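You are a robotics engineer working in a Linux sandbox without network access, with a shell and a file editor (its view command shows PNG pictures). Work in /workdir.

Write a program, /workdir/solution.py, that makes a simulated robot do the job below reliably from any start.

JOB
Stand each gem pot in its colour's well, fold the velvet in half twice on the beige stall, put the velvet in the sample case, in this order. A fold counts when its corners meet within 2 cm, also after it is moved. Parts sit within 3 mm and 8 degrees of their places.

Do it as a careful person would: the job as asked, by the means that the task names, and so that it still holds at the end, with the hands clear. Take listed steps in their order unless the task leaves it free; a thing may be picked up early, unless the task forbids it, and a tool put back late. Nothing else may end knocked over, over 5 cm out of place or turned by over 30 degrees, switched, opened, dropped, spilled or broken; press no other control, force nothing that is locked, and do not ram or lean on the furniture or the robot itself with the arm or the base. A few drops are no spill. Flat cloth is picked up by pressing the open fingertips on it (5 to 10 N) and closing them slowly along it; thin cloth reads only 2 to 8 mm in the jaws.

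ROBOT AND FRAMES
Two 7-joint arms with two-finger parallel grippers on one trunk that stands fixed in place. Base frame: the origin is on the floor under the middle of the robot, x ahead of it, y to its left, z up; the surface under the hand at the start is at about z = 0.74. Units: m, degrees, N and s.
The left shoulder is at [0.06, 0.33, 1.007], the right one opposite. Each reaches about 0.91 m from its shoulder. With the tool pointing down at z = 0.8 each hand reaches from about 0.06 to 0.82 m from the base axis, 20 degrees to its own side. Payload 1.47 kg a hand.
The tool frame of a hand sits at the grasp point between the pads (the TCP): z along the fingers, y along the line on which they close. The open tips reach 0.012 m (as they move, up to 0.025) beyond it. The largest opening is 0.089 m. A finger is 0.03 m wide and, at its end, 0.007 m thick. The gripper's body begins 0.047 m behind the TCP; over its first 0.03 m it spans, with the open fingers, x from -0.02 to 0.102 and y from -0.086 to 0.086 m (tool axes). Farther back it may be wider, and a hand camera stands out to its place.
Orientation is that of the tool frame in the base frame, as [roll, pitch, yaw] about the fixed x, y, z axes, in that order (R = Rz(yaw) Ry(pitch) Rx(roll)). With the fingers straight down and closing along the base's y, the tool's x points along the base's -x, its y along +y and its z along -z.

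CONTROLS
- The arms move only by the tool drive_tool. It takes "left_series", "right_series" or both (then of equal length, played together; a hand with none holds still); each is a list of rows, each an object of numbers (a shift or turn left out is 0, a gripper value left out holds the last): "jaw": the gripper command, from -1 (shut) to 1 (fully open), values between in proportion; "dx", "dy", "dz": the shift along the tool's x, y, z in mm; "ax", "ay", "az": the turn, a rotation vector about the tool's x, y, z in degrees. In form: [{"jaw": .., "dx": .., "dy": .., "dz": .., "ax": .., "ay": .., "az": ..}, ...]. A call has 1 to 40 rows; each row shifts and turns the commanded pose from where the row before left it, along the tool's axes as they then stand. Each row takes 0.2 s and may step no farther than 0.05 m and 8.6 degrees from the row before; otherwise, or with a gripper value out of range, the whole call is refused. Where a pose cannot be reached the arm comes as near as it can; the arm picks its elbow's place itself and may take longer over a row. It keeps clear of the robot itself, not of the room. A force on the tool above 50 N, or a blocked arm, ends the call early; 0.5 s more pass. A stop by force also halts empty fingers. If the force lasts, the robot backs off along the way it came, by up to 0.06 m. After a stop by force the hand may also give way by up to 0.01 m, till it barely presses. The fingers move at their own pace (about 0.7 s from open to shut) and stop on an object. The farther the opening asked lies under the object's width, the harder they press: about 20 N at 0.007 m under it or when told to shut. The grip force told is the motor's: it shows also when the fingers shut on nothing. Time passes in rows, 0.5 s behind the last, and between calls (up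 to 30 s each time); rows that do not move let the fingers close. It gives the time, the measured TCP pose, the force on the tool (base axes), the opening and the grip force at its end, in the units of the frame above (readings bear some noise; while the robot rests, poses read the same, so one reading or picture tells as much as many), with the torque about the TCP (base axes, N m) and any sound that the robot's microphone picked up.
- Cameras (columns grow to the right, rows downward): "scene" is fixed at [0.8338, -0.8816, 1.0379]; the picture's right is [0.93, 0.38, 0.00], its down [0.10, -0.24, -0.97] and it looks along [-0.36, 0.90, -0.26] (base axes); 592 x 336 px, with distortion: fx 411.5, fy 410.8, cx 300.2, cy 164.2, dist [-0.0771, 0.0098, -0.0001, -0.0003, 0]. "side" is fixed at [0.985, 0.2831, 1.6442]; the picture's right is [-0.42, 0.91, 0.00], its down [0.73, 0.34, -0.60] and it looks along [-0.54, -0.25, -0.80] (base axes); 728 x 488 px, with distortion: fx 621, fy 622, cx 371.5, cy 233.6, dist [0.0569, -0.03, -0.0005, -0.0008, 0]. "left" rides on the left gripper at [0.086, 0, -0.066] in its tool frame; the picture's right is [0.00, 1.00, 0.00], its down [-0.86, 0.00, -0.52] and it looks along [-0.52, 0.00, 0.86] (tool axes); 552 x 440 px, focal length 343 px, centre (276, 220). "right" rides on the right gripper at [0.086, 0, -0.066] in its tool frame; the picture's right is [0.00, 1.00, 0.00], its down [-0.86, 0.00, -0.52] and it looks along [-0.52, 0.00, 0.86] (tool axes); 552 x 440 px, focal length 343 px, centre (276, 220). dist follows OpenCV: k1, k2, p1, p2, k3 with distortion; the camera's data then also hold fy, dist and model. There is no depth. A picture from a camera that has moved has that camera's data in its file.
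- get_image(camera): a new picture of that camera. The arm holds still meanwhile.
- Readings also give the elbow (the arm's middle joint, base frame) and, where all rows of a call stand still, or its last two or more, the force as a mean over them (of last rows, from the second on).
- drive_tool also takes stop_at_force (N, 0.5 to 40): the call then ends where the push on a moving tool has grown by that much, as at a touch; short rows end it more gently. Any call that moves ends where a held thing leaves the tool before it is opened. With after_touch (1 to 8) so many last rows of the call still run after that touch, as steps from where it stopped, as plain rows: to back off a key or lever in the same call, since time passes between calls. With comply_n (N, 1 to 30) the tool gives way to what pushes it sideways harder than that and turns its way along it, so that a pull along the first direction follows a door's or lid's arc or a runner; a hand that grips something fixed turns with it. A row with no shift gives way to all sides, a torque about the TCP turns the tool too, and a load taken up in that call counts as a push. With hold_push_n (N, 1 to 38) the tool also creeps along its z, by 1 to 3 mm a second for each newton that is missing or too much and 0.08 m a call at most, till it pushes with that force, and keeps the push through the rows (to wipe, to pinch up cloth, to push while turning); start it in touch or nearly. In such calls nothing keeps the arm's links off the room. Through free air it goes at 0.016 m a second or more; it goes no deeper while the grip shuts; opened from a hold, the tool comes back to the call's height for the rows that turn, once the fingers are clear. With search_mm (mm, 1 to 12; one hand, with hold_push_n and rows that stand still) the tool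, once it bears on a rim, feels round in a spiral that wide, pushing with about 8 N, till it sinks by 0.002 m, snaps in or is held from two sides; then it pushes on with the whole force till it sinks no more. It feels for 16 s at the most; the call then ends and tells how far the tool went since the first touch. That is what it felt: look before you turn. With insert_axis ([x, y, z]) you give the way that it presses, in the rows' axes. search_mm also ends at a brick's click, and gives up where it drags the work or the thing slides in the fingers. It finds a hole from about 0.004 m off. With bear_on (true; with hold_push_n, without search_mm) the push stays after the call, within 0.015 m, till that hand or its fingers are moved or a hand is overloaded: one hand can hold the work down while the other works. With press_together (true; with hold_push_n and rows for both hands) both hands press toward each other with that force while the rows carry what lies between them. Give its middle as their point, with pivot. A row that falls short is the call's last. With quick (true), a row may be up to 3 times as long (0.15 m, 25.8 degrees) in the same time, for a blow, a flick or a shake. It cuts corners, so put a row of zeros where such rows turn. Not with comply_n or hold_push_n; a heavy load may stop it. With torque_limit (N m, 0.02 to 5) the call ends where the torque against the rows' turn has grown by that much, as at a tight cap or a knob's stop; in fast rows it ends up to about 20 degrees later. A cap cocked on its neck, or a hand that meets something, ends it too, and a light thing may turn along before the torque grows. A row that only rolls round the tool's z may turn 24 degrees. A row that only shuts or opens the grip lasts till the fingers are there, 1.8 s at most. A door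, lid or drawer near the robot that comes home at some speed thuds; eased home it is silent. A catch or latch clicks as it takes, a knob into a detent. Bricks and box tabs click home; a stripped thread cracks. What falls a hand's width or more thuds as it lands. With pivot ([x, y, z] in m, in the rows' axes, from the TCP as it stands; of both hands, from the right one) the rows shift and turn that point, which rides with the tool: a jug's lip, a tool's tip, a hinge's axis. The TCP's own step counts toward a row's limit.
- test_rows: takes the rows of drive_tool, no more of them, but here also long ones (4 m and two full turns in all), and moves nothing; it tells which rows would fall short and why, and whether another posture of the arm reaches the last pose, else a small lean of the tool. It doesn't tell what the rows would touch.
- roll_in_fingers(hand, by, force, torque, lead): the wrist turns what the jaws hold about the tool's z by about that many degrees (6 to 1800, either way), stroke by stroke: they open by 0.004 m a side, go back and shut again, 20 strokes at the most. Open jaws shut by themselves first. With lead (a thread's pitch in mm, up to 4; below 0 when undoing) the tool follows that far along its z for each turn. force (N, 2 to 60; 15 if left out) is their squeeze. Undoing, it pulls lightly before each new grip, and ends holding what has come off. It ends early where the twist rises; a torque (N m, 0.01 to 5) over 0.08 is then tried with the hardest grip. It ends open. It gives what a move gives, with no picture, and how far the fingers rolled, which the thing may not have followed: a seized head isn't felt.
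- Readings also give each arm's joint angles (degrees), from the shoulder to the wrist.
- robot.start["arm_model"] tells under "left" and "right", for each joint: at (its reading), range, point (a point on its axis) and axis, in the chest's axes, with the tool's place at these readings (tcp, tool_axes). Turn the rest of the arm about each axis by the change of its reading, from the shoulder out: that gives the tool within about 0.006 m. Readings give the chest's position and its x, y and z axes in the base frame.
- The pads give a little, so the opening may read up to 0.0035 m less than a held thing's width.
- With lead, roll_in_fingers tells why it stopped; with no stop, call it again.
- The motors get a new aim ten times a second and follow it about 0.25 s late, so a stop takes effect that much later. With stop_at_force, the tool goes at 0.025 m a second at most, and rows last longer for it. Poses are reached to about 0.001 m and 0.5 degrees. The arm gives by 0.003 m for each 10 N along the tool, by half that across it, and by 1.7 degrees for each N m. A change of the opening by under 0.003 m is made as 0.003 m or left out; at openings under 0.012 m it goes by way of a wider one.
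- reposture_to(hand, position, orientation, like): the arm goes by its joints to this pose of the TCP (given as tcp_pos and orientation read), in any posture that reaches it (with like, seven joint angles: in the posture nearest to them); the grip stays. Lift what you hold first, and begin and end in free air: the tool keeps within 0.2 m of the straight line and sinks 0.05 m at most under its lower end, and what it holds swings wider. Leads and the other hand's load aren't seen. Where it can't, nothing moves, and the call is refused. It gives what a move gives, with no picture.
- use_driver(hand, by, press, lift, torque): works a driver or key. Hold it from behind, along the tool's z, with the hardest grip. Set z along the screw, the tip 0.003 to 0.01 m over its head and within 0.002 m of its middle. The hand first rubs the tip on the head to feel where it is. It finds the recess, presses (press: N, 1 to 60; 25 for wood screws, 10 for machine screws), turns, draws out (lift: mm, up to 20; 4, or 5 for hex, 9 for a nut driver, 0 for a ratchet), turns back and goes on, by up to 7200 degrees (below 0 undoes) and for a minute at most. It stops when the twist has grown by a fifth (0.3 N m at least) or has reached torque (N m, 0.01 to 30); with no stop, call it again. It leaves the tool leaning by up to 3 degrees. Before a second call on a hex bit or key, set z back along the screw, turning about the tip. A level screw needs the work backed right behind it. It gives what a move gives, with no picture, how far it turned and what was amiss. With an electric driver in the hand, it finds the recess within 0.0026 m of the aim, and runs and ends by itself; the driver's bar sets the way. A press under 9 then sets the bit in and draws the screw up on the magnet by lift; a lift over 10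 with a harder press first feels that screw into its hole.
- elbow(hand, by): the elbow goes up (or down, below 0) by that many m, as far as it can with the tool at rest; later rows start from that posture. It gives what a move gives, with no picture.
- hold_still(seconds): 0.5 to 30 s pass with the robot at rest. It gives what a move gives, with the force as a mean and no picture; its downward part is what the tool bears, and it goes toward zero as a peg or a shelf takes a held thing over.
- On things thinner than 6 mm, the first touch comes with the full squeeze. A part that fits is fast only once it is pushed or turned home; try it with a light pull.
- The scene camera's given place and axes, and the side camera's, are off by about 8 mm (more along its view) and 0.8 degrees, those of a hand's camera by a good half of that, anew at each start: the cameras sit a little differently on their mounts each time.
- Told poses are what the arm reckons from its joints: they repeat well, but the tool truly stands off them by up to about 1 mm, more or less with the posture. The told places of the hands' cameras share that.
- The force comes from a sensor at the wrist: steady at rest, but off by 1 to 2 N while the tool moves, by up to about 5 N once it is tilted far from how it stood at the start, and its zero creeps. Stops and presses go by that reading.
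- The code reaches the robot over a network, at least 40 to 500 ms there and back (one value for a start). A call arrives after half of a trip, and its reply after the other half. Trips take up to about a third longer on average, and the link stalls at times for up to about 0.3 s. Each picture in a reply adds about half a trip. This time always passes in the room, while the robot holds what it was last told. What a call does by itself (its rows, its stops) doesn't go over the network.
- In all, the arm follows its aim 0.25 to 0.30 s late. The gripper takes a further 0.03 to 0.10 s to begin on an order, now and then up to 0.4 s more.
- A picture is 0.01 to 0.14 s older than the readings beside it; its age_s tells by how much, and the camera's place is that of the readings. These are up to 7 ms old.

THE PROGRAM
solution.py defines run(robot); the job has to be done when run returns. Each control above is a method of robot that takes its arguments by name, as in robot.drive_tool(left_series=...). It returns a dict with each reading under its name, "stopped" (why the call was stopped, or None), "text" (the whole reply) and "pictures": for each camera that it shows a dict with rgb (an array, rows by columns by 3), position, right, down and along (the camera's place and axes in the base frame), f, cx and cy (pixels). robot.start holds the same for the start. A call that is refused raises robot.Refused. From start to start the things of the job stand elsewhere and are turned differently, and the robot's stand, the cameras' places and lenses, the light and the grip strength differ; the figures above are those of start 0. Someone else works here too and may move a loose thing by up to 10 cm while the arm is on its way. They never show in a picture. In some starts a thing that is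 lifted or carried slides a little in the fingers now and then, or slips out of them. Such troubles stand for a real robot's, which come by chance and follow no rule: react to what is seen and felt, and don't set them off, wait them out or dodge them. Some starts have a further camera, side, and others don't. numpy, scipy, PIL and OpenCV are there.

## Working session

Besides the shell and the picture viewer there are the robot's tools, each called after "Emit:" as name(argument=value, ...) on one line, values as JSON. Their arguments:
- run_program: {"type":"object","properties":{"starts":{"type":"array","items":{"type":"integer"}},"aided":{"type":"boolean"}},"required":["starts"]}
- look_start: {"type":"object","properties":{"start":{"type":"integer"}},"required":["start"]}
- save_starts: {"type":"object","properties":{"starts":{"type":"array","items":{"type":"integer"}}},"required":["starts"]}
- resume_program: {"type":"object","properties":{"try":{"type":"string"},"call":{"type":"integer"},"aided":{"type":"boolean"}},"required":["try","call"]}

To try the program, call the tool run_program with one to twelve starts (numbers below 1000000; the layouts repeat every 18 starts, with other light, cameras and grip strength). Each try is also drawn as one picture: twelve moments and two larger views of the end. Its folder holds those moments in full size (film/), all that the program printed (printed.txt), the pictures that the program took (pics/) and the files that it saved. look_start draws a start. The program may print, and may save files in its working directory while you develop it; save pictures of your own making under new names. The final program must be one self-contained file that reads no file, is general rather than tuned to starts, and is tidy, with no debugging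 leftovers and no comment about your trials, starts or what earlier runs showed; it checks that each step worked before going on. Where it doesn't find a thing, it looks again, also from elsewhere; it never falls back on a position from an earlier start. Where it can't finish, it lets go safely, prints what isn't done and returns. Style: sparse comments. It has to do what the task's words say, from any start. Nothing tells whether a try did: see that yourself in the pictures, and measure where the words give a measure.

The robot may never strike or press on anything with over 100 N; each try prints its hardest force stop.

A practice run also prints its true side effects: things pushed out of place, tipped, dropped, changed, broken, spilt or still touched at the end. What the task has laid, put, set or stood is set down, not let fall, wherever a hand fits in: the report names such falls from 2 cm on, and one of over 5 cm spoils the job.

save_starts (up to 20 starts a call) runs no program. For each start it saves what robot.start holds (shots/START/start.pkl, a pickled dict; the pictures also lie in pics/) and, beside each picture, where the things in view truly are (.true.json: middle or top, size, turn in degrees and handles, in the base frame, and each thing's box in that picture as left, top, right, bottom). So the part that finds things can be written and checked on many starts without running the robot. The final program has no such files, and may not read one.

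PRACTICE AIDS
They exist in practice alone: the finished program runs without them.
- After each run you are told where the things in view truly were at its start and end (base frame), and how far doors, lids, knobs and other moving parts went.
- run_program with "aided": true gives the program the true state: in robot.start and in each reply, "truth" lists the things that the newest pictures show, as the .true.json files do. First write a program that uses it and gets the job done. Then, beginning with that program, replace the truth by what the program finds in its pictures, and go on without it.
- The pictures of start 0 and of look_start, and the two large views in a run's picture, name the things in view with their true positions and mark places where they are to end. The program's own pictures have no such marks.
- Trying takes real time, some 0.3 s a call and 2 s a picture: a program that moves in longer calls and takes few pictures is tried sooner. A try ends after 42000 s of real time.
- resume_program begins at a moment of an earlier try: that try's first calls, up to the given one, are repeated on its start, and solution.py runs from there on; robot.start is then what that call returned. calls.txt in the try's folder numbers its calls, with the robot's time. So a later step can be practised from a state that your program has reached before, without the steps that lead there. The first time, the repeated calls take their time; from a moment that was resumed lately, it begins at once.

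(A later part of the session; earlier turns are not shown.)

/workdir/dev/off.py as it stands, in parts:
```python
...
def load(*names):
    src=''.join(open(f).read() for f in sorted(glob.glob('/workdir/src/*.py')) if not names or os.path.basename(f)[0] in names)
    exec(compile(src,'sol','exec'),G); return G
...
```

```bash
cd /workdir && cat src/c_view.py src/d_find.py
```

```text
# ---------------------------------------------------------------- cameras

class Grid:
    """A level raster whose rows run along x and columns along y."""

    def __init__(self, middle, half, cell):
        self.cell = cell
        self.origin = np.asarray(middle[:2], float) - half
        self.shape = tuple(np.round(2 * np.broadcast_to(half, 2) / cell).astype(int) + 1)

    def place(self, index):
        return self.origin + np.asarray(index) * self.cell

    def index(self, p):
        return (np.asarray(p)[..., :2] - self.origin) / self.cell

    def points(self, z):
        xy = self.place(np.moveaxis(np.indices(self.shape), 0, -1))
        return np.dstack([xy, np.full(self.shape, z)])


class View:
    """A picture with its camera; mount is the camera's shift and turn in its own axes."""

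    def __init__(self, picture, hand=None, width=OPEN, mount=np.zeros(6)):
        self.rgb = np.asarray(picture['rgb'], np.float32)
        self.hand, self.width, self.shades = hand, width, None
        self.f = np.array([picture['f'], picture.get('fy', picture['f'])])
        self.centre = np.array([picture['cx'], picture['cy']]) - 0.5
        self.dist = picture.get('dist', np.zeros(5))
        axes = np.array([picture[k] for k in ('right', 'down', 'along')]).T
        self.told = np.array(picture['position'], float), Rot.from_matrix(axes)
        self.correct(mount)

    def correct(self, mount):
        p, R = self.told
        self.eye = p + R.apply(mount[:3])
        self.axes = (R * Rot.from_rotvec(mount[3:])).as_matrix()

    def project(self, points):
        q = (np.asarray(points) - self.eye) @ self.axes
        xy = np.clip(q[..., :2] / np.maximum(q[..., 2:], 1e-3), -1.2, 1.2)
        r2 = np.minimum((xy ** 2).sum(-1, keepdims=True), 1.2)
        return xy * (1 + self.dist[0] * r2 + self.dist[1] * r2 ** 2) * self.f + self.centre

    def hit(self, pixels, z):
        xy = (np.asarray(pixels, float) - self.centre) / self.f
        ray = np.concatenate([xy, np.ones_like(xy[..., :1])], -1) @ self.axes.T
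        return self.eye + ray * (z - self.eye[2]) / ray[..., 2:]

    def clear(self):
        """The pixels that the hand's own fingers don't hide."""
        mask = np.ones(self.rgb.shape[:2], np.uint8)
        if self.hand is None:
            return mask
        p, R = self.told
        w, end = self.width / 2, tip_length(self.width)
        for side in (1, -1):
            for out, z in ((0.008, (end, end - 0.03)), (0.016, (end - 0.018, end - 0.05)),
                           (0.03, (end - 0.036, end - 0.07)), (0.06, (end - 0.05, end - 0.07))):
                box = np.array(list(itertools.product((-0.017, 0.017), (side * w, side * (w + out)), z)))
                pixels = self.project(p + (R * CAM_AXES.inv()).apply(box - CAM_AT))
                cv2.fillConvexPoly(mask, cv2.convexHull(pixels.astype(np.int32)), 0)
        return cv2.erode(mask, np.ones((13, 13), np.uint8))

    def sample(self, points, image=None):
        """The picture's values at a 2-D array of points, and which of them it shows."""
        uv = self.project(points).astype(np.float32)
        values = cv2.remap(self.rgb if image is None else image, uv, None, cv2.INTER_LINEAR,
                           borderMode=cv2.BORDER_REPLICATE)
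        return values, cv2.remap(self.clear(), uv, None, cv2.INTER_NEAREST) > 0


def blur(image, sigma):
    return cv2.GaussianBlur(np.asarray(image, np.float32), (0, 0), sigma)


def tint(rgb):
    """Red and blue against green, as logarithms: the same in light and shade."""
    log = np.log(np.asarray(rgb, np.float32) + 8)
    return log[..., [0, 2]] - log[..., [1]]


def felt_tint(rgb, seen):
    t = tint(blur(rgb, 1.5))[seen]
    beige = t[(t[:, 0] > -0.06) & (t[:, 0] < 0.3) & (t[:, 1] < -0.03) & (t[:, 1] > -0.6)]
    return np.median(beige, 0) if len(beige) > 200 else np.array([0.12, -0.28])


def peak(score):
    i = np.array(np.unravel_index(np.argmax(score), score.shape))
    fine = i.astype(float)
    for k, step in enumerate(np.eye(2, dtype=int)):
        if 0 < i[k] < score.shape[k] - 1:
            a, b, c = score[tuple(i - step)], score[tuple(i)], score[tuple(i + step)]
            fine[k] += 0.5 * (a - c) / min(a - 2 * b + c, -1e-9)
    return fine, float(score[tuple(i)])


def felt_matches(views, grid, avoid, reach, half=14):
    """Pairs of pixels that show the same spot of the stall's mottled felt."""
    points = grid.points(TABLE)
    maps = []
    for view in views:
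        rgb, seen = view.sample(points)
        seen &= np.linalg.norm(points - view.eye, axis=-1) < 1.7 * (view.eye[2] - TABLE)
        seen &= np.linalg.norm(tint(blur(rgb, 1.5)) - felt_tint(rgb, seen), axis=-1) < 0.15
        seen &= ~avoid(points)
        grey = np.log(rgb.mean(-1) + 8)
        mottle = np.clip(blur(grey, 1) - blur(grey, 5), -0.08, 0.08) * seen
        maps.append((mottle, ndimage.minimum_filter(seen, 2 * half + 5)))
    rim = half + reach
    matches = []
    for a, b in itertools.combinations(range(len(views)), 2):
        both = maps[a][1] & maps[b][1]
        found = []
        for i, j in np.argwhere(both[rim:-rim:half, rim:-rim:half]) * half + rim:
            score = cv2.matchTemplate(maps[b][0][i - rim:i + rim + 1, j - rim:j + rim + 1],
                                      maps[a][0][i - half:i + half + 1, j - half:j + half + 1], cv2.TM_CCOEFF_NORMED)
            where, best = peak(score)
            if best > 0.65 and np.abs(where - reach).max() < reach:
                found.append([views[a].project(points[i, j]),
                              views[b].project(points[i, j] + at((where - reach) * grid.cell))])
        if len(found) >= 3:
            matches.append((views[a], views[b], np.array(found)))
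    return matches


def fit_mounts(views, middle, avoid):
    """How each hand's camera really sits: all its views must agree on the felt."""
    scale = np.tile([0.003] * 3 + [0.006] * 3, 2)
    x = np.zeros(12)

    def apply(x):
        mounts = dict(zip(HANDS, (x * scale).reshape(2, 6)))
        for view in views:
            view.correct(mounts[view.hand])
        return mounts

    def misfit(x):
        apply(x)
        parts = [(a.hit(uv[:, 0], TABLE) - b.hit(uv[:, 1], TABLE))[:, :2].ravel() / 0.001 for a, b, uv in matches]
        return np.concatenate([0.3 * x] + [np.arcsinh(r) / (1 + np.abs(r) / 30) * np.sqrt(20 / (len(r) + 20)) for r in parts])

    for reach in (20, 4):
        matches = felt_matches(views, Grid(middle, (0.39, 0.66), 0.0015), avoid, reach)
        x = least_squares(misfit, x).x
        mounts = apply(x)
    support = {h: sum(a.hand == b.hand == h for a, b, _ in matches) for h in HANDS}
    return mounts, support


# ---------------------------------------------------------------- finding things

COLOURS = ('red', 'yellow', 'green', 'blue', 'black')
POT_RADIUS, POT_HEIGHT, LID_HEIGHT = 0.015, 0.0335, 0.011
WELL_RADIUS, WELL_PITCH = 0.0158, 0.047
CASE_FLOOR, BLOCK_TOP, WALL_TOP = TABLE + 0.006, TABLE + 0.018, TABLE + 0.03


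def ramp(x, zero, one):
    return np.clip((x - zero) / (one - zero), 0, 1)


def shades(view):
    """For each material, how much each pixel looks like it, with the felt as white balance."""
    if view.shades is None:
        rgb, seen = blur(view.rgb, 0.7), view.clear() > 0
        if view.hand is None:
            stall, seen = view.sample(Grid((0.55, 0), (0.15, 0.45), 0.005).points(TABLE))
        else:
            stall = rgb
        felt = felt_tint(stall, seen)
        bare = seen & (np.linalg.norm(tint(stall) - felt, axis=-1) < 0.1)
        level = np.median(stall.mean(-1)[bare]) if bare.sum() > 200 else 140
        r, b = np.moveaxis(tint(rgb) - felt, -1, 0)
        light = np.log((rgb.mean(-1) + 8) / (level + 8))
        s = {'red': ramp(r, 0.3, 0.55) * ramp(b, 0.45, 0.3) * ramp(b, -0.3, -0.15),
             'yellow': ramp(-b - 1.5 * r, 0.08, 0.26) * ramp(r, -0.1, 0),
             'green': ramp(r, -0.15, -0.35) * ramp(b, 0.2, 0.05),
             'blue': ramp(b, 0.3, 0.5) * ramp(r, 0.06, -0.03),
             'black': ramp(light, -0.4, -0.9) * ramp(np.abs(r), 0.2, 0.12) * ramp(np.abs(b - 0.12), 0.3, 0.2),
             'velvet': ramp(b, 0.2, 0.45) * ramp(r, -0.05, 0.03),
             'felt': ramp(np.hypot(r, b), 0.16, 0.08) * ramp(light, -0.8, -0.5)}
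        s['wood'] = ramp(r - 0.5 * b, 0.1, 0.2) * ramp(b, 0.02, -0.05) * (1 - s['yellow']) * (1 - s['red'])
        view.shades = {name: m.astype(np.float32) for name, m in s.items()}
    return view.shades


class Case:
    """The sample case; its own x runs from the middle well into the bay."""

    def __init__(self, middle, yaw):
        self.middle, self.yaw = at(middle), yaw

    def point(self, x, y, z=0.):
        return self.middle + spin(self.yaw).apply([x, y, z])

    def own(self, points):
        return (np.asarray(points) - self.middle) @ spin(self.yaw).as_matrix()

    def well(self, k):
        return self.point(0, (k - 2) * WELL_PITCH)

    def bay(self):
        return self.point(0.143, 0)

    def clearance(self, points):
        out = np.abs(self.own(points)[..., :2] - (0.111, 0)) - (0.153, 0.121)
        return np.linalg.norm(np.maximum(out, 0), axis=-1) + np.minimum(out.max(-1), 0)


def find_case(views):
    """A rough place: where a wooden block and three thin walls best explain the views."""
    grid = Grid((0.55, -0.1), (0.62, 0.72), 0.005)
    wood = []
    for z in (BLOCK_TOP, WALL_TOP - 0.006):
        samples = [view.sample(grid.points(z), shades(view)['wood']) for view in views]
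        total = sum(m * seen for m, seen in samples) / np.maximum(sum(seen * 1. for _, seen in samples), 1)
        wood.append(blur(total, 1))
    felt = np.max([np.prod(view.sample(grid.points(CASE_FLOOR), shades(view)['felt']), 0) for view in views], 0)
    best = 0, None
    for yaw in range(-40, 41, 4):
        x, y, _ = np.moveaxis(Case((0, 0), yaw).own(Grid((0, 0), 0.31, grid.cell).points(0)), -1, 0)
        y, square = np.abs(y), np.maximum(np.abs(x - 0.143), np.abs(y))
        block = (x > -0.02) & (x < 0.028) & (y < 0.12)
        beside = (np.abs(x) < 0.04) & (np.abs(y - 0.16) < 0.02) | (np.abs(x - 0.06) < 0.015) & (y < 0.08)
        walls = (x > 0.04) & (np.abs(square - 0.118) < 0.006)
        around = (x > 0.04) & (np.abs(np.abs(square - 0.118) - 0.04) < 0.01)
        inside = square < 0.07
        kernels = block / block.sum() - beside / beside.sum(), walls / walls.sum() - around / around.sum(), inside / inside.sum()
        parts = [cv2.filter2D(m.astype(np.float32), -1, k, borderType=cv2.BORDER_CONSTANT) for m, k in zip(wood + [felt], kernels)]
        where, score = peak(np.prod(np.maximum(parts, 0), 0))
        if score > best[0]:
            best = score, Case(grid.place(where), yaw)
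    return best


def edge_contrast(view, inner, outer, shifts):
    """How unlike the colours on the two sides of an outline are, for each shift and outline point."""
    a, seen_a = view.sample(inner + shifts[:, None])
    b, seen_b = view.sample(outer + shifts[:, None])
    return np.linalg.norm(a - b, axis=-1), seen_a & seen_b


def fit_case(view, case, filled=(), reach=0.02):
    """The case's exact place, from the edges of its tags and empty wells; None if it isn't there."""
    edge, normal = [], []
    for k in range(5):
        y = (k - 2) * WELL_PITCH
        if k not in filled:
            normal += [toward(a) for a in range(0, 360, 15)]
            edge += [(0, y, BLOCK_TOP) + WELL_RADIUS * toward(a) for a in range(0, 360, 15)]
        for s, t in itertools.product((1, -1), (-0.7, -0.25, 0.25, 0.7)):
            normal += [(s, 0, 0), (0, s, 0)]
            edge += [(-0.029 + 0.007 * s, y + 0.017 * t, BLOCK_TOP), (-0.029 + 0.007 * t, y + 0.017 * s, BLOCK_TOP)]
    edge, normal = np.array(edge), np.array(normal)
    for half, cell, turns in ((reach, 0.001, np.arange(-5, 5.1, 1)), (0.0015, 0.00025, np.arange(-0.8, 0.81, 0.2))):
        grid, best = Grid(case.middle, half, cell), None
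        for yaw in case.yaw + turns:
            inner, outer = (spin(yaw).apply(edge + s * 0.0012 * normal) for s in (-1, 1))
            contrast, seen = edge_contrast(view, inner, outer, grid.points(0).reshape(-1, 3))
            total = (np.sqrt(contrast) * seen).sum(1) / (seen.sum(1) + 10)
            where, score = peak(total.reshape(grid.shape))
            if best is None or score > best[0]:
                k = np.argmax(total)
                best = score, Case(grid.place(where), yaw), contrast[k][seen[k]]
        _, case, contrast = best
    return case if len(contrast) >= 32 and np.mean(contrast > 15) > 0.8 else None


def read_tags(views, case):
    """Which well each colour belongs in."""
    spots = np.array([[case.point(-0.029, (k - 2) * WELL_PITCH + y, BLOCK_TOP) for y in (-0.01, 0, 0.01)] for k in range(5)])
    votes = [sum(np.prod(view.sample(spots, shades(view)[c]), 0).mean(1) for view in views) for c in COLOURS]
    return dict(zip(COLOURS, linear_sum_assignment(np.array(votes), maximize=True)[1]))


def spot_lid(views, colour, grid, z, allowed):
    """The place that looks most like a lid of this colour: a patch of its size and no more."""
    points = grid.points(z)
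    radius = np.linalg.norm(Grid((0, 0), 0.034, grid.cell).points(0), axis=-1)
    disc, ring = (radius < 0.015).astype(np.float32), (np.abs(radius - 0.029) < 0.004).astype(np.float32)
    total, count = np.zeros(grid.shape), np.zeros(grid.shape)
    for view in views:
        like, seen = view.sample(points, shades(view)[colour])
        ground = view.sample(points, sum(shades(view)[m] for m in ('felt', 'velvet', 'wood')))[0]
        whole = cv2.erode(seen.astype(np.uint8), disc.astype(np.uint8)) > 0
        score = cv2.filter2D(like, -1, disc / disc.sum() - 2 * ring / ring.sum())
        total += whole * np.maximum(score, 0) * ramp(cv2.filter2D(ground, -1, ring / ring.sum()), 0.1, 0.35)
        count += whole
    where, score = peak(total / (count + 0.3) * allowed(points))
    return at(grid.place(where), z), score


def fit_lid(view, colour, top, reach=0.007):
    """The middle of an upright lid's top, by its outline, and the share of that outline found."""
    normal = np.array([toward(a) for a in range(0, 360, 8)])
    far = normal @ (top - view.eye) > 0
    rim = POT_RADIUS * normal - np.outer(~far, LID_HEIGHT * UP)
    grid = Grid(top, reach, 0.00035)
    shifts = grid.points(top[2]).reshape(-1, 3)
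    contrast, seen = edge_contrast(view, rim - 0.0008 * normal, rim + 0.0008 * normal, shifts)
    inner, outer = (view.sample(rim + d * normal + shifts[:, None], shades(view)[colour])[0] for d in (-0.001, 0.002))
    step = np.maximum(inner - outer, 0) * seen
    total = (np.sqrt(contrast) * (step + 0.2 * seen) * np.where(far, 1, 0.5)).sum(1)
    k = np.argmax(total)
    return at(grid.place(peak(total.reshape(grid.shape))[0]), top[2]), float(np.mean((step[k] > 0.15) & (contrast[k] > 15)))


class Outline:
    """The velvet as seen from above; its corners go round anticlockwise."""

    def __init__(self, mask, seen, grid):
        contour = max(cv2.findContours(mask.astype(np.uint8), cv2.RETR_EXTERNAL, cv2.CHAIN_APPROX_NONE)[0], key=cv2.contourArea)
        index = contour[:, 0, ::-1]
        self.edge = np.c_[grid.place(index), np.zeros(len(index))]
        self.area = cv2.contourArea(contour) * grid.cell ** 2
        self.whole = np.mean(ndimage.minimum_filter(seen, 7, mode='constant')[tuple(index.T)]) > 0.97
        box = cv2.boxPoints(cv2.minAreaRect(index.astype(np.float32)))
        yaw = wrap(heading(box[1] - box[0]), 90)
        self.corners = np.array([self.edge[np.argmax(self.edge @ toward(yaw + a))] for a in (135, 225, 315, 45)])
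        self.middle = self.corners.mean(0)
        sides = np.roll(self.corners, -1, 0) - self.corners
        self.sides = np.linalg.norm(sides, axis=1)
        self.yaw = heading(sum(spin(90 - 90 * k).apply(side) for k, side in enumerate(sides)))

    def side(self, way):
        """The two corners of the side that faces this way."""
        k = int(round((way - self.yaw) / 90 + 2)) % 4
        return self.corners[k], self.corners[(k + 1) % 4]

    def border(self, p, way):
        """Where a line through p, going this way, leaves the velvet."""
        along, across = ((self.edge - at(p)) @ toward(a) for a in (way, way + 90))
        near = np.abs(across) <= max(0.008, np.abs(across).min())
        outer = near & (along > along[near].max() - 0.015)
        return at(p) + np.median(along[outer]) * toward(way)


def find_velvet(views, grid, z=TABLE + 0.0015):
    points = grid.points(z)
    total, weight = np.zeros(grid.shape), np.zeros(grid.shape)
    for view in views:
        like, seen = view.sample(points, shades(view)['velvet'])
        trust = seen * (0.3 / np.linalg.norm(points - view.eye, axis=-1)) ** 8
        total += trust * like
        weight += trust
    mask = ndimage.binary_opening(total > 0.5 * weight)
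    if not mask.any():
        return None
    outline = Outline(mask, weight > 0, grid)
    return outline if outline.area > 0.006 else None
```

```bash
cd /workdir && cat src/e_pots.py src/f_velvet.py dev/dbg.py dev/r1.py
```

```text
# ---------------------------------------------------------------- the stall

class Stall:
    """What is known of the stall: found by looking round, and checked again before each use."""

    def __init__(self, rig):
        self.rig = rig
        first = [View(p, c if c in HANDS else None) for c, p in rig.robot.start['pictures'].items()]
        self.fixed = [c for c in rig.robot.start['pictures'] if c not in HANDS]
        rig.park('left')
        self.case = self.seek_case(first)
        self.views = self.calibrate([view for view in first if view.hand])
        self.measure_case(self.views)
        self.wells = read_tags(self.views, self.case)

    def overview(self):
        return [self.rig.picture(camera) for camera in self.fixed]

    def seek_case(self, views):
        for y in (-0.3, -0.1, -0.5, None):
            score, case = find_case(views)
            if score > 0.2:
                return case
            if y is not None:
                views = views + self.rig.look('right', (0.5, y), 0, 20, 0.45)
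        raise Trouble('the sample case was not found')

    def calibrate(self, views):
        rig = self.rig
        targets = {'right': self.case.point(0.12, 0.2), 'left': self.case.point(0.12, 0.74)}
        sides = {'right': [(0, 20, 0.43), (75, 5, 0.32), (0, 0, 0.21), (-90, 15, 0.38)],
                 'left': [(-75, 5, 0.32), (0, 0, 0.21), (90, 15, 0.38)]}
        for attempt in range(3):
            for hand in HANDS:
                for side in sides[hand]:
                    views = views + rig.look(hand, targets[hand] + attempt * np.array([0.03, 0.04, 0]), *side)
                if hand == 'left':
                    rig.park(hand)
            rig.mounts, support = fit_mounts(views, self.case.point(0.2, 0.3), lambda p: self.case.clearance(p) < 0.03)
            print('mounts', support, [np.round(m, 5).tolist() for m in rig.mounts.values()])  #D
            if min(support.values()) >= 3:
                return views
        raise Trouble('the hand cameras could not be calibrated')

    def measure_case(self, views, filled=()):
        """Finds the case exactly, looking for it anew if it has been moved."""
        for attempt in range(3):
            for view in sorted(views, key=lambda v: np.linalg.norm(v.eye - self.case.point(0, 0, TABLE)))[:4]:
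                case = fit_case(view, self.case, filled)
                if case and self.tags_in_row(view, case):
                    self.case = case
                    return
            wide = self.rig.look('right', self.case.point(0.08, 0), (0, -60, 40)[attempt], 15, 0.46)
            self.case = self.seek_case(wide)
            views = wide + self.rig.look('right', self.case.point(0, 0), -90, 12, 0.28)
        raise Trouble('the wells were not found')

    @staticmethod
    def tags_in_row(view, case):
        """Guards against a fit that is off by a whole well."""
        beside = np.array([[case.point(0.022, (k - 2) * WELL_PITCH, BLOCK_TOP) for k in (0, 4)]])
        felt, seen = view.sample(beside, shades(view)['felt'])
        return not (felt * seen > 0.6).any()


# ---------------------------------------------------------------- the pots

class Pots:
    HAND = 'right'
    AJAR = 0.046
    STANDING, SEATED = TABLE + POT_HEIGHT, CASE_FLOOR + POT_HEIGHT
    CARRIED = SEATED + POT_HEIGHT + 0.014

    def __init__(self, stall):
        self.stall, self.rig = stall, stall.rig
        self.done = set()
        self.places = {}
        for colour in COLOURS:
            self.spot(colour, stall.views)

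    def filled(self):
        return [self.stall.wells[colour] for colour in self.done]

    def spot(self, colour, views):
        case = self.stall.case
        p, score = spot_lid(views, colour, Grid(case.point(0.2, 0.25), (0.28, 0.5), 0.002),
                            self.STANDING - LID_HEIGHT / 2, lambda p: case.clearance(p) > 0.008)
        if score > 0.25:
            self.places[colour] = at(p, self.STANDING)
        return score > 0.25

    def seek(self, colour):
        case = self.stall.case
        targets = [case.point(x, y) for x, y in ((0.05, 0.25), (0.3, 0.25), (0.05, 0.55), (0.3, 0.55), (0.15, -0.15))]
        if colour in self.places:
            targets.insert(0, self.places.pop(colour))
        for yaw, target in itertools.product((-45, 20), targets):
            if self.spot(colour, self.rig.look(self.HAND, target, yaw, 8, 0.36)):
                return
        raise Trouble(f'the {colour} pot was not found')

    @staticmethod
    def holding(top, yaw, lean):
        """The pose in which the fingers hold the lid of an upright pot."""
        R, a = pointing(yaw, lean), np.radians(lean)
        beyond = (0.012 - 0.015 * np.sin(a)) / np.cos(a)
        return by_tips(top - 0.006 * UP + R.apply([0, 0, beyond]), R, 2 * POT_RADIUS), R

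    def room(self, colour, yaw):
        """How far the opened fingers stay from the other pots and the case."""
        fingers = self.places[colour] + spin(yaw).apply(list(itertools.product((-0.015, 0, 0.015), (-0.033, 0.033), [0])))
        others = [np.linalg.norm((fingers - p)[:, :2], axis=1).min() - POT_RADIUS for c, p in self.places.items() if c != colour]
        return min(others + [self.stall.case.clearance(fingers).min(), 0.012])

    def plan(self, colour):
        """The yaw and lean to take a pot with: as upright as its distance allows, and clear of its neighbours."""
        top = self.places[colour]
        options = [(lean + 0.08 * abs(yaw + 90) - 3000 * self.room(colour, yaw), yaw, lean)
                   for lean in (0, 12, 24, 36) for yaw in range(-135, 106, 15)]
        for _, yaw, lean in sorted(options):
            if all(self.rig.reaches(self.HAND, *self.holding(top + z * UP, yaw, lean)) for z in (0, 0.1)):
                return yaw, lean
        raise Trouble(f'the {colour} pot is out of reach')

    def pick(self, colour):
        rig, hand = self.rig, self.HAND
        if colour not in self.places:
            self.seek(colour)
        yaw, lean = self.plan(colour)
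        planned = self.places[colour]
        if not rig.travel(hand, *self.holding(planned + 0.055 * UP, yaw, lean), 0.07):
            raise Trouble(f'the hand cannot get to the {colour} pot')
        view = rig.picture(hand)
        if not self.spot(colour, [view]):
            self.seek(colour)
            return None
        top, found = fit_lid(view, colour, self.places[colour])
        print(colour, yaw, lean, 'lid', mm(top - true_pot(rig, colour), 1)[:2], round(found, 2), 'moved', mm(gap(top, planned)))  #D
        if gap(top, planned) > 0.015:
            return None
        over, on = self.holding(top + 0.028 * UP, yaw, lean), self.holding(top, yaw, lean)
        rig.move(hand, (*over, self.AJAR), (*over, self.AJAR))
        if not rig.move(hand, on, step=0.005, stop_at_force=8):
            rig.trim({hand: on})
            rig.move(hand, *[(*rig.aim[hand], w) for w in (0.038, 0.031, 0.02, 0.02)])
            if self.has_pot():
                return yaw, lean, rig.pose(hand)[0] - on[0]
        rig.grip([hand], self.AJAR)
        rig.rise(hand)
        return None

    def has_pot(self):
        return 0.024 < self.rig.width(self.HAND) < 0.036

    def insert(self, colour, yaw, lean, offset):
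        rig, hand, stall = self.rig, self.HAND, self.stall
        start, k = self.places.pop(colour), stall.wells[colour]
        turns = sorted((-90, 90), key=lambda a: abs(a - yaw)) + [-120, 120, -60, 60]
        yaws = [stall.case.yaw + a for a in turns]
        end = next((a for a in yaws if rig.reaches(hand, *self.holding(at(stall.case.well(k), self.SEATED), a, lean))), yaws[0])

        def over_well(z):
            return self.holding(at(stall.case.well(k), z) + spin(end - yaw).apply(offset), end, lean)

        in_hand(rig, colour, 'gripped')  #D
        rig.move(hand, self.holding(at(start, self.CARRIED), yaw, lean), over_well(self.CARRIED), over_well(self.CARRIED), step=0.025)
        in_hand(rig, colour, 'carried')  #D
        if not self.has_pot():
            return False
        case = fit_case(rig.picture(hand), stall.case, self.filled() + [k], reach=0.008)
        print('   case', case and (mm(case.well(k) - true_well(rig, k), 1)[:2], round(case.yaw, 1)), 'was', mm(stall.case.well(k) - true_well(rig, k), 1)[:2], np.round(rig.state[hand + '_joint angles']))  #D
        stall.case = case or stall.case
        rim = BLOCK_TOP + POT_HEIGHT
        rig.move(hand, over_well(rim + 0.007), step=0.01)
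        rig.trim({hand: over_well(rim + 0.007)})
        print('   pot-well', mm(true_pot(rig, colour) - true_well(rig, k), 1)[:2], end=' ')  #D
        rig.move(hand, over_well(self.SEATED - 0.006), step=0.002, stop_at_force=4)
        print('depth', mm(rig.pose(hand)[0][2] - over_well(self.SEATED)[0][2], 1), rig.state[hand + '_wrist_force'])  #D
        if rig.pose(hand)[0][2] > over_well(self.SEATED + 0.004)[0][2]:
            down = rig.aim[hand][1].inv().apply(-UP).tolist()
            rig.drive({hand: [rig.row()] * 6}, hold_push_n=8, search_mm=4, insert_axis=down)
            print('   searched', mm(rig.pose(hand)[0] - over_well(self.SEATED)[0], 1))  #D
        rig.grip([hand], 0.042)
        rig.rise(hand)
        return True

    def run(self):
        for _ in range(12):
            todo = [c for c in COLOURS if c not in self.done]
            if not todo:
                self.rig.look(self.HAND, self.stall.case.point(0, 0), 0, 0, 0.24)
                return
            colour = max(todo, key=lambda c: max(self.room(c, a) for a in range(0, 180, 15)) if c in self.places else 1)
            grasp = self.pick(colour)
            if grasp and self.insert(colour, *grasp):
                self.done.add(colour)


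# ---------------------------------------------------------------- the velvet

def pair(middle, height, line, half, apart=0., lean=0., width=0.):
    """Both hands on a line, the left one ahead, closing across it; lean tips the fingers to its left."""
    poses = {}
    for hand, side in SIDE.items():
        out = side * toward(line)
        R = Rot.from_rotvec(lean * toward(line), degrees=True) * pointing(heading(out), -apart)
        poses[hand] = by_tips(at(middle, TABLE + height) + half * out, R, width), R
    return poses


def opened(poses, width):
    return {hand: (p, R, width) for hand, (p, R) in poses.items()}


class Velvet:
    def __init__(self, stall):
        self.stall, self.rig = stall, stall.rig

    def measure(self, middle, line, half):
        rig = self.rig
        poses = opened(pair(middle, 0.12, line, half), OPEN)
        rig.follow([poses, poses])
        self.views = [rig.picture(hand) for hand in HANDS]
        return find_velvet(self.views, Grid(middle, 0.3, 0.001))

    def press(self, poses, width, force):
        """Sets the open fingertips down and shares the load evenly between the two of each hand."""
        rig = self.rig
        above = {h: (p + 0.016 * UP, R) for h, (p, R) in poses.items()}
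        rig.follow([{h: (p + 0.03 * UP, R, width) for h, (p, R) in above.items()}, above, above], step=0.03)
        rig.trim(above, 0.001)
        idle = {h: np.array(rig.state[h + '_moment']) for h in poses}
        rig.follow([{h: (p + 0.003 * UP, R) for h, (p, R) in poses.items()}], step=0.006)
        rolls = dict.fromkeys(poses, 0.)
        for _ in range(4):
            rig.drive({h: [rig.row(turn=(rolls[h] / 2, 0, 0))] * 2 + [rig.row()] * 4 for h in poses}, hold_push_n=force)
            for h, (_, R) in poses.items():
                uneven = (rig.state[h + '_moment'] - idle[h]) @ R.apply([1, 0, 0]) / (force * (width / 2 + 0.003))
                rolls[h] = 0.8 * np.clip(uneven, -1, 1) * (abs(uneven) > 0.45)
            if not any(rolls.values()):
                break

    def pinch(self, poses, width):
        rig = self.rig
        self.press(poses, width, 8)
        rig.drive({h: [rig.row(width=w) for w in [*np.linspace(width, 0, 8), 0, 0]] for h in poses}, hold_push_n=8)
        rig.drive({h: [rig.row((0, 0, -0.004))] * 2 + [rig.row()] * 2 for h in poses})
        rig.aim.update({h: rig.pose(h) for h in poses})
        print('  widths', [mm(rig.width(h), 1) for h in poses], end='')  #D

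    def lay(self, start, line, end, end_line, half, apart, way, lean, drag=0.04, length=0.162):
        """Lifts the pinched crease till the velvet hangs, then draws it out flat with its middle at end."""
        rig, d = self.rig, way * toward(end_line - 90)
        hanging = length - 0.02
        crease = end + (length / 2 - 0.02) * d
        first = crease - (hanging + drag) * d
        steps = [pair(start + t * (first - start), length + 0.005, line + t * (end_line - line), half, apart, t * way * lean / 2)
                 for t in (*np.linspace(0, 1, 6), 1, 1)]
        rig.follow(steps, step=0.02, turn=5)
        rel(rig, 'hang', UP, end_line)  #D
        rig.follow([pair(first + 0.02 * d, hanging - 0.008, end_line, half, apart, way * lean / 2),
                    pair(first + 0.05 * d, hanging - 0.02, end_line, half, apart, way * lean / 2),
                    pair(crease, 0.012, end_line, half, apart, way * lean)], step=0.013)
        rel(rig, 'laid', d, end_line)  #D
        rise = np.sin(np.radians(lean)) / 2
        rig.follow([opened(pair(crease, 0.012 + rise * w, end_line, half, apart, way * lean), w) for w in (0.013, 0.013, 0.025, 0.04)]
                   + [pair(crease + 0.04 * d, 0.06, end_line, half, apart, way * lean)], step=0.015)
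        rel(rig, 'free', d, end_line)  #D


def mm(v, d=0):
    v = np.round(np.asarray(v) * 1000, d)
    return (v if d else v.astype(int)).tolist()
SEEN = {}
def thing(rig, name, key='centre'):
    for s in (rig.robot.start, rig.state):
        for t in s.get('truth', []):
            if key in t and (s is rig.state or t['name'] not in SEEN): SEEN[t['name']] = t
    return SEEN.get(name)
def true_pot(rig, c):
    t = thing(rig, c + ' gem pot'); return np.array(t['centre']) if t else np.zeros(3)
def true_well(rig, k):
    t = thing(rig, 'sample case'); return np.array(t['centre']) + spin(t['yaw'] + 90).apply([-0.1113, (k - 2) * 0.047, 0]) if t else np.zeros(3)
def in_hand(rig, c, tag):
    t = thing(rig, c + ' gem pot'); p, R = rig.pose('right')
    print('  ', tag, t and (mm(R.inv().apply(t['centre'] - p)), t['tilt']), rig.width('right'), end='')
def tr(rig, tag=''):
    t = thing(rig, 'velvet')
    if not t: return
    c = np.array(t['own_corners']); d = lambda i, j: mm(np.linalg.norm(c[i] - c[j]))
    sp = max(d(i, j) for i, j in itertools.combinations(range(4), 2))
    if tag is not None: print('  T', tag, str(mm(c - [0, 0, .74])).replace(' ', ''), mm(t['top_z'] - .74), t['lies_open'], 'spread %d' % sp if sp < 100 else '')
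    return c
def rel(rig, tag, d, line):
    c = tr(rig, None)
    if c is None: return
    sp = max(np.linalg.norm(c[i] - c[j]) for i, j in itertools.combinations(range(4), 2)); f = lambda x: str(mm(x)).replace(' ', '')
    if sp < 0.2: c = c - c.mean(0); print(' |', tag, 's' + f(c @ -d), 't' + f(c @ toward(line)), 'SP', mm(sp), end='')
    else: e = c[[3, 2]] - c[:2]; print(' |', tag, 'o' + f(e @ -d), 'l' + f(e @ toward(line)), end='')
    if tag == 'free': print(' top', mm(thing(rig, 'velvet')['top_z'] - .74))
class Quick:
    """calibrates on the spot, for cloth-only tests"""
    def __init__(s, rig):
        s.rig = rig; c = tr(rig, None).mean(0); views = [View(rig.robot.start['pictures'][h], h) for h in HANDS]
        for hand, t in (('left', c + [0, .25, 0]), ('right', c + [0, -.3, 0])):
            for a in ((0, 0, 0.21), (90 * SIDE[hand], 15, 0.36)): views += rig.look(hand, t, *a)
        k = Case(true_well(rig, 2), 0)
        rig.mounts, sup = fit_mounts(views, c, lambda p: k.clearance(p) < 0.03)
        open('mounts.txt', 'w').write(repr({h: m.tolist() for h, m in rig.mounts.items()}))
def variant(robot, **options):
    rng = np.random.default_rng(int(robot.start['pictures']['scene']['rgb'].sum()))
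    v = {k: o[rng.integers(len(o))] for k, o in options.items()}; print(v); return v
def run(robot):
    rig = Rig(robot); V = Velvet(Quick(rig))
    k = variant(robot, way=[1, -1], lean=[30, 45], n2=[0.022, 0.03], w2=[0.04, 0.05])
    A, B, C, D = tr(rig, None); mid = at((A + C) / 2); line = heading(A - B)
    for h, (p, R) in pair(mid, 0.12, line, 0.13).items(): rig.travel(h, p, R)
    o = V.measure(mid, line, 0.13)
    l, r = (o.border(np.mean(o.side(a), 0), a) for a in (line, line + 180)); line = heading(l - r); half = gap(l, r) / 2 - 0.016
    V.pinch(pair((l + r) / 2, 0, line, half, width=0.04), 0.04)
    c = np.array([0.50 if k['way'] > 0 else 0.56, 0.17, 0]); end = 70 if k['way'] > 0 else 55
    if k['way'] > 0: k['lean'] = 30
    V.lay((l + r) / 2, line, c, end, half, 0, k['way'], k['lean'])
    d = k['way'] * toward(end - 90)
    o = V.measure(c, end, 0.13)
    P = {h: (by_tips(at(o.border(o.middle + s * 0.115 * toward(end), heading(d)) - 0.006 * d, TABLE), pointing(end + 90 - 90 * s), 0.0), pointing(end + 90 - 90 * s)) for h, s in SIDE.items()}
    rig.follow([{h: (p + z * UP, R, 0.013) for h, (p, R) in P.items()} for z in (0.04, 0.025)])
    rig.follow([{h: (p + 0.001 * UP, R) for h, (p, R) in P.items()}], step=0.005); rel(rig, 'ironing', d, end); rig.picture('left')
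    o = V.measure(c, end, 0.13); rel(rig, 'free', d, end)
    line = end + 90
    rig.follow([pair(c, 0.12, a, 0.09) for a in np.linspace(end, line - 15, 5)])
    o = V.measure(c, line, 0.09)
    a, b = o.side(heading(-d)); line = heading(b - a) - 90 * k['way']; line = end + 90 + wrap(line - end - 90)
    l, r = (o.border((a + b) / 2 + 0.08 * d, x) for x in (line, line + 180))
    nl, nr = (0.02, k['n2'])[::k['way']]
    l, r = l - nl * toward(line), r + nr * toward(line); half = gap(l, r) / 2
    print('  whole', o.whole, mm(o.sides), 'mid err', mm(((a + b) / 2 - tr(rig, None).mean(0))[:2]), 'half', mm(half))
    V.pinch(pair((l + r) / 2, 0, line, half, 5, width=k['w2']), k['w2']); rig.picture('left'); rig.picture('right')
    V.lay((l + r) / 2, line, np.array([0.47, 0.12, 0]), 90, half, 5, 1, 40)
    V.measure([0.47, 0.12], 90, 0.08)
```

```bash
cd /workdir && grep -n "def slide" -A32 dev/cl.py dev/lib1.py | cut -c1-190 | head -60; cat dev/v.sh dev/mont.py; ls runs | tail -30; ls runs/024*/pics | head -40
```

```text
dev/cl.py:33:def slide(b,goal):
dev/cl.py-34-    c=tr(b,'before'); mid=at(c.mean(0),0); A,B,C,D=c
dev/cl.py-35-    ang=head(C+D-A-B+Rot.from_euler('z',-90,degrees=True).apply(A+D-B-C))
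dev/cl.py-36-    d=at(goal,0)-mid; g=mid+0.08*unit(d); turn=Rot.from_euler('z',-ang,degrees=True)
dev/cl.py-37-    psi=(head(d)+90)%180-90; w=0.085; h='left'
dev/cl.py-38-    b.repost(h,at(g,0.83),ori(psi))
dev/cl.py-39-    press(b,{h:(g,ori(psi),w)},6)
dev/cl.py-40-    z=b.cmd[h][0][2]
dev/cl.py-41-    b.go({h:[(at(at(goal,0)+turn.apply(g-mid),z),turn*b.cmd[h][1])]},step=0.01,turn=2,hold_push_n=6)
dev/cl.py-42-    b.drive({h:[{'dz':-15}]*4+[{}]}); b.cmd[h]=b.meas(h); tr(b,'slid')
dev/cl.py-43-def brush(b,ends,R,u,z=0.006,back=0.075,on=0.012):
dev/cl.py-44-    b.go({h:[(at(b.cmd[h][0],0.805),R[h]),(at(ends[h]-back*u,0.805),R[h],0.0),(at(ends[h]-back*u,0.80),R[h],0.0)] for h in ends},step=0.02)
dev/cl.py-45-    b.go({h:[(at(ends[h]-back*u,Z+0.0255+z),R[h]),(at(ends[h]+on*u,Z+0.0255+z),R[h])] for h in ends},step=0.008)
dev/cl.py-46-    b.go({h:[(at(ends[h]+on*u,0.80),R[h]),(at(ends[h],0.83),R[h],0.089)] for h in ends},step=0.02)
dev/cl.py-47-
dev/cl.py-48-def arc(g,t,s,z1=0.010):
dev/cl.py-49-    D=np.linalg.norm((t-g)[:2]); r=0.03
dev/cl.py-50-    up=np.hypot(D/2,r)-np.hypot(D*(s-.5),r)
dev/cl.py-51-    return at(g+(t-g)*s,Z+0.008+(z1-0.008)*s+up)
dev/cl.py-52-def release(b,t,psi,lean,u,z1=0.010,W=0.05,sweep=0.045):
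dev/cl.py-53-    paths={}
dev/cl.py-54-    for h in t:
dev/cl.py-55-        R=ori(psi[h],lean[h],head(-u)); sn=np.sin(np.radians(lean[h])); P=[]
dev/cl.py-56-        for w in (0.013,0.013): P.append((tip(at(t[h],Z+z1+sn*w/2),R,ext(w)),R,w))
dev/cl.py-57-        for w in np.linspace(0.02,W,6):
dev/cl.py-58-            p=at(t[h]+u*(w/2-0.004),Z+z1+sn*w/2); P.append((tip(p,R,ext(w)),R,w))
dev/cl.py-59-        for k in np.linspace(0,1,8)[1:]: P.append((tip(p+k*sweep*u,R,ext(W)),R,W))
dev/cl.py-60-        paths[h]=P
dev/cl.py-61-    b.go({h:P[:8] for h,P in paths.items()}); tr(b,'opened')
dev/cl.py-62-    b.go({h:P[8:] for h,P in paths.items()})
dev/cl.py-63-    b.go({h:[(b.cmd[h][0]+[0,0,.04],b.cmd[h][1]),(at(t[h],0.83),ori(psi[h]),0.089)] for h in t},step=0.02)
dev/cl.py-64-def fold1(b,n={'left':0.025,'right':0.025},w=0.04,e=0.002,lean={'left':0,'right':35}):
dev/cl.py-65-    A,B,C,D=tr(b,None)
#!/bin/bash
# usage: v.sh rundir [cols width skip]
d=$(ls -d runs/$1* | head -1); 
python3 dev/mont.py dev/m.png ${2:-5} ${3:-380} $(ls $d/pics/*.png | grep -v /000_ | tail -n +${4:-1})
import cv2,numpy as np,sys
def mont(ims,cols,w=None):
    if w: ims=[cv2.resize(i,(w,int(i.shape[0]*w/i.shape[1])),interpolation=cv2.INTER_AREA) for i in ims]
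    H=max(i.shape[0] for i in ims);W=max(i.shape[1] for i in ims)
    rows=(len(ims)+cols-1)//cols
    o=np.zeros((rows*H,cols*W,3),np.uint8)
    for k,i in enumerate(ims): o[k//cols*H:k//cols*H+i.shape[0],k%cols*W:k%cols*W+i.shape[1]]=i
    return o
if __name__=='__main__':
    out,cols,w=sys.argv[1],int(sys.argv[2]),int(sys.argv[3])
    ims=[]
    for f in sys.argv[4:]:
        i=cv2.imread(f); cv2.putText(i,f[-34:],(3,14),0,0.5,(0,255,255),1); ims.append(i)
    cv2.imwrite(out,mont(ims,cols,w))
016_start43
016_start61
016_start7
017_start25
017_start43
017_start61
017_start7
018_start0
019_start25
019_start43
019_start61
019_start7
020_start10
020_start15
020_start19
020_start3
020_start34
020_start5
021_start10
021_start12
021_start16
022_start12
023_start61
024_start7
025_start25
025_start43
025_start61
025_start7
025_start79
025_start97
048_right.json
048_right.png
053_right.json
053_right.png
057_right.json
057_right.png
061_right.json
061_right.png
065_right.json
065_right.png
069_right.json
069_right.png
073_right.json
073_right.png
077_right.json
077_right.png
081_right.json
081_right.png
085_right.json
085_right.png
```

```bash
cd /workdir && python3 - <<'E'
import json,glob
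for s in range(18):
    T={}
    for f in glob.glob(f'shots/{s}/pics/*.true.json')+glob.glob(f'shots/{s}/*.true.json'):
        d=json.load(open(f)); d=d if isinstance(d,list) else d.get('things',d)
        for t in d: T[t['name']]=t
    v=T['velvet'];c=T['sample case']
    import numpy as np
    k=np.array(v['own_corners'])
    print(s,np.round(k.mean(0)[:2],2),round(np.degrees(np.arctan2(*(k[0]-k[1])[1::-1]))),np.round(c['centre'][:2],3),round(c['yaw']))
print({k:(np.round(t.get('centre',[0]),2).tolist(),t.get('size')) for k,t in T.items()}); print(v)
E
```

```text
0 [0.63 0.24] 102 [ 0.598 -0.305] -90
1 [0.49 0.25] 81 [ 0.448 -0.305] -90
2 [0.55 0.23] 85 [ 0.498 -0.305] -90
3 [0.67 0.2 ] 110 [ 0.598 -0.305] -90
4 [0.5  0.25] 94 [ 0.498 -0.305] -90
5 [0.42 0.13] 91 [ 0.448 -0.405] -90
6 [0.49 0.27] 88 [ 0.448 -0.255] -90
7 [0.48 0.22] 70 [ 0.448 -0.355] -90
8 [0.5  0.24] 92 [ 0.448 -0.305] -90
9 [0.46 0.23] 92 [ 0.498 -0.305] -90
10 [0.49 0.32] 95 [ 0.498 -0.205] -90
11 [0.59 0.2 ] 75 [ 0.548 -0.355] -90
12 [0.45 0.17] 89 [ 0.398 -0.355] -90
13 [0.42 0.22] 98 [ 0.448 -0.305] -90
14 [0.47 0.32] 68 [ 0.448 -0.255] -90
15 [0.4  0.17] 86 [ 0.398 -0.355] -90
16 [0.61 0.24] 100 [ 0.598 -0.305] -90
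17 [0.57 0.29] 81 [ 0.548 -0.255] -90
{'red gem pot': ([0.49, -0.05, 0.76], [0.03, 0.03, 0.034]), 'yellow gem pot': ([0.39, -0.02, 0.76], [0.03, 0.03, 0.034]), 'green gem pot': ([0.59, -0.03, 0.76], [0.03, 0.03, 0.034]), 'blue gem pot': ([0.44, 0.01, 0.76], [0.03, 0.03, 0.034]), 'black gem pot': ([0.61, 0.04, 0.76], [0.03, 0.03, 0.034]), 'velvet': ([0.57, 0.28, 0.74], None), 'beige stall': ([0], [1.21, 0.69]), 'sample case': ([0.55, -0.26, 0.76], [0.242, 0.306, 0.03])}
{'name': 'velvet', 'centre': [0.574, 0.282, 0.74], 'corners': [[0.754, 0.418, 0.741], [0.436, 0.473, 0.741], [0.387, 0.154, 0.741], [0.705, 0.099, 0.742]], 'top_z': 0.742, 'own_corners': [[0.436, 0.473, 0.741], [0.387, 0.154, 0.741], [0.705, 0.099, 0.742], [0.754, 0.418, 0.741]], 'lies_open': 1.0, 'box': [225, 67, 552, 338]}
```

```bash
cd /workdir && ls runs/024_start7 runs/024_start7/film; cat runs/024_start7/printed.txt | cut -c1-400; ls runs/025_start7/pics; python3 dev/mont.py dev/m.png 4 470 $(ls runs/024_start7/pics/*.png | head -4) $(ls runs/025_start7/pics/*.png | tail -8)
```

```text
runs/024_start7:
calls.txt
film
film.png
pics
printed.txt
solution.py

runs/024_start7/film:
00_0s.png
01_14s.png
02_32s.png
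03_42s.png
04_62s.png
05_79s.png
06_85s.png
07_100s.png
08_118s.png
09_139s.png
10_158s.png
11_169s.png
  hang s [0, -3, 4, 1] t [8, -4, -13, 8] z [18, 21, 14, 17] spread 21
(-1, 0.05, 30, 0, 0) s [2, -7, 4, 2] t [11, -3, -13, 7] z [2, 1, 2, 1] spread 24
  hang s [-1, -4, 4, 1] t [10, -6, -11, 6] z [18, 21, 13, 16] spread 22
(1, 0.05, 30, 0, 0) s [-7, -1, 7, 1] t [7, 2, -8, -2] z [1, 1, 1, 1] spread 21
  hang s [-1, -5, 5, 2] t [7, -1, -11, 4] z [17, 21, 11, 14] spread 19
(1, 0.05, 50, 0, 0) s [-5, -4, 7, 2] t [4, 6, -6, -4] z [1, 1, 1, 1] spread 16
  hang s [-3, -3, 4, 1] t [7, -1, -7, 0] z [63, 63, 56, 59] spread 20
(-1, 0.05, 0, 0, 0) s [15, -18, -1, 3] t [7, 1, -9, 2] z [1, 1, 1, 1] spread 34
  hang s [0, 0, 0, 0] t [5, 5, -3, -6] z [1, 1, 1, 1] spread 24
(1, 0.05, 30, 0.05, 0) s [-8, -3, 9, 1] t [3, 13, 2, -16] z [1, 1, 1, 1] spread 29
  hang s [0, 1, 1, 0] t [8, 7, -9, -7] z [2, 1, 1, 2] spread 36
(1, 0.05, 30, -0.05, 0) s [-8, 12, -7, 3] t [10, 7, -6, -11] z [1, 1, 1, 2] spread 24
  hang s [-3, -3, 4, 3] t [9, 2, -6, -5] z [64, 64, 57, 58] spread 18
(-1, 0.05, 30, 0.05, 0) s [12, -18, 1, 5] t [26, -2, -15, -8] z [3, 1, 1, 1] spread 42
  hang s [-4, -5, 5, 3] t [12, 3, -6, -9] z [64, 65, 55, 57] spread 24
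(-1, 0.05, 30, -0.05, 0) s [5, -22, 6, 10] t [10, 9, -7, -10] z [2, 2, 1, 1] spread 37
  hang s [0, 0, 1, 1] t [9, 11, -7, -12] z [2, 2, 1, 1] spread 38
(1, 0.05, 30, 0, 0.002) s [-16, 3, 14, -1] t [5, 14, 0, -18] z [1, 1, 1, 1] spread 32
  hang s [0, 0, 0, 0] t [16, 3, -8, -11] z [1, 1, 1, 1] spread 38
(1, 0.05, 30, 0, -0.004) s [-33, 31, 33, -32] t [5, 18, 8, -30] z [1, 4, 5, 1] spread 79
000_left.json
000_left.png
000_right.json
000_right.png
000_scene.json
000_scene.png
000_side.json
000_side.png
003_left.json
003_left.png
007_left.json
007_left.png
011_right.json
011_right.png
014_right.json
014_right.png
020_left.json
020_left.png
021_right.json
021_right.png
036_left.json
036_left.png
037_right.json
037_right.png
041_left.json
041_left.png
043_left.json
043_left.png
044_right.json
044_right.png
048_left.json
048_left.png
049_right.json
049_right.png
059_left.json
059_left.png
060_right.json
060_right.png
066_left.json
066_left.png
067_right.json
067_right.png
```

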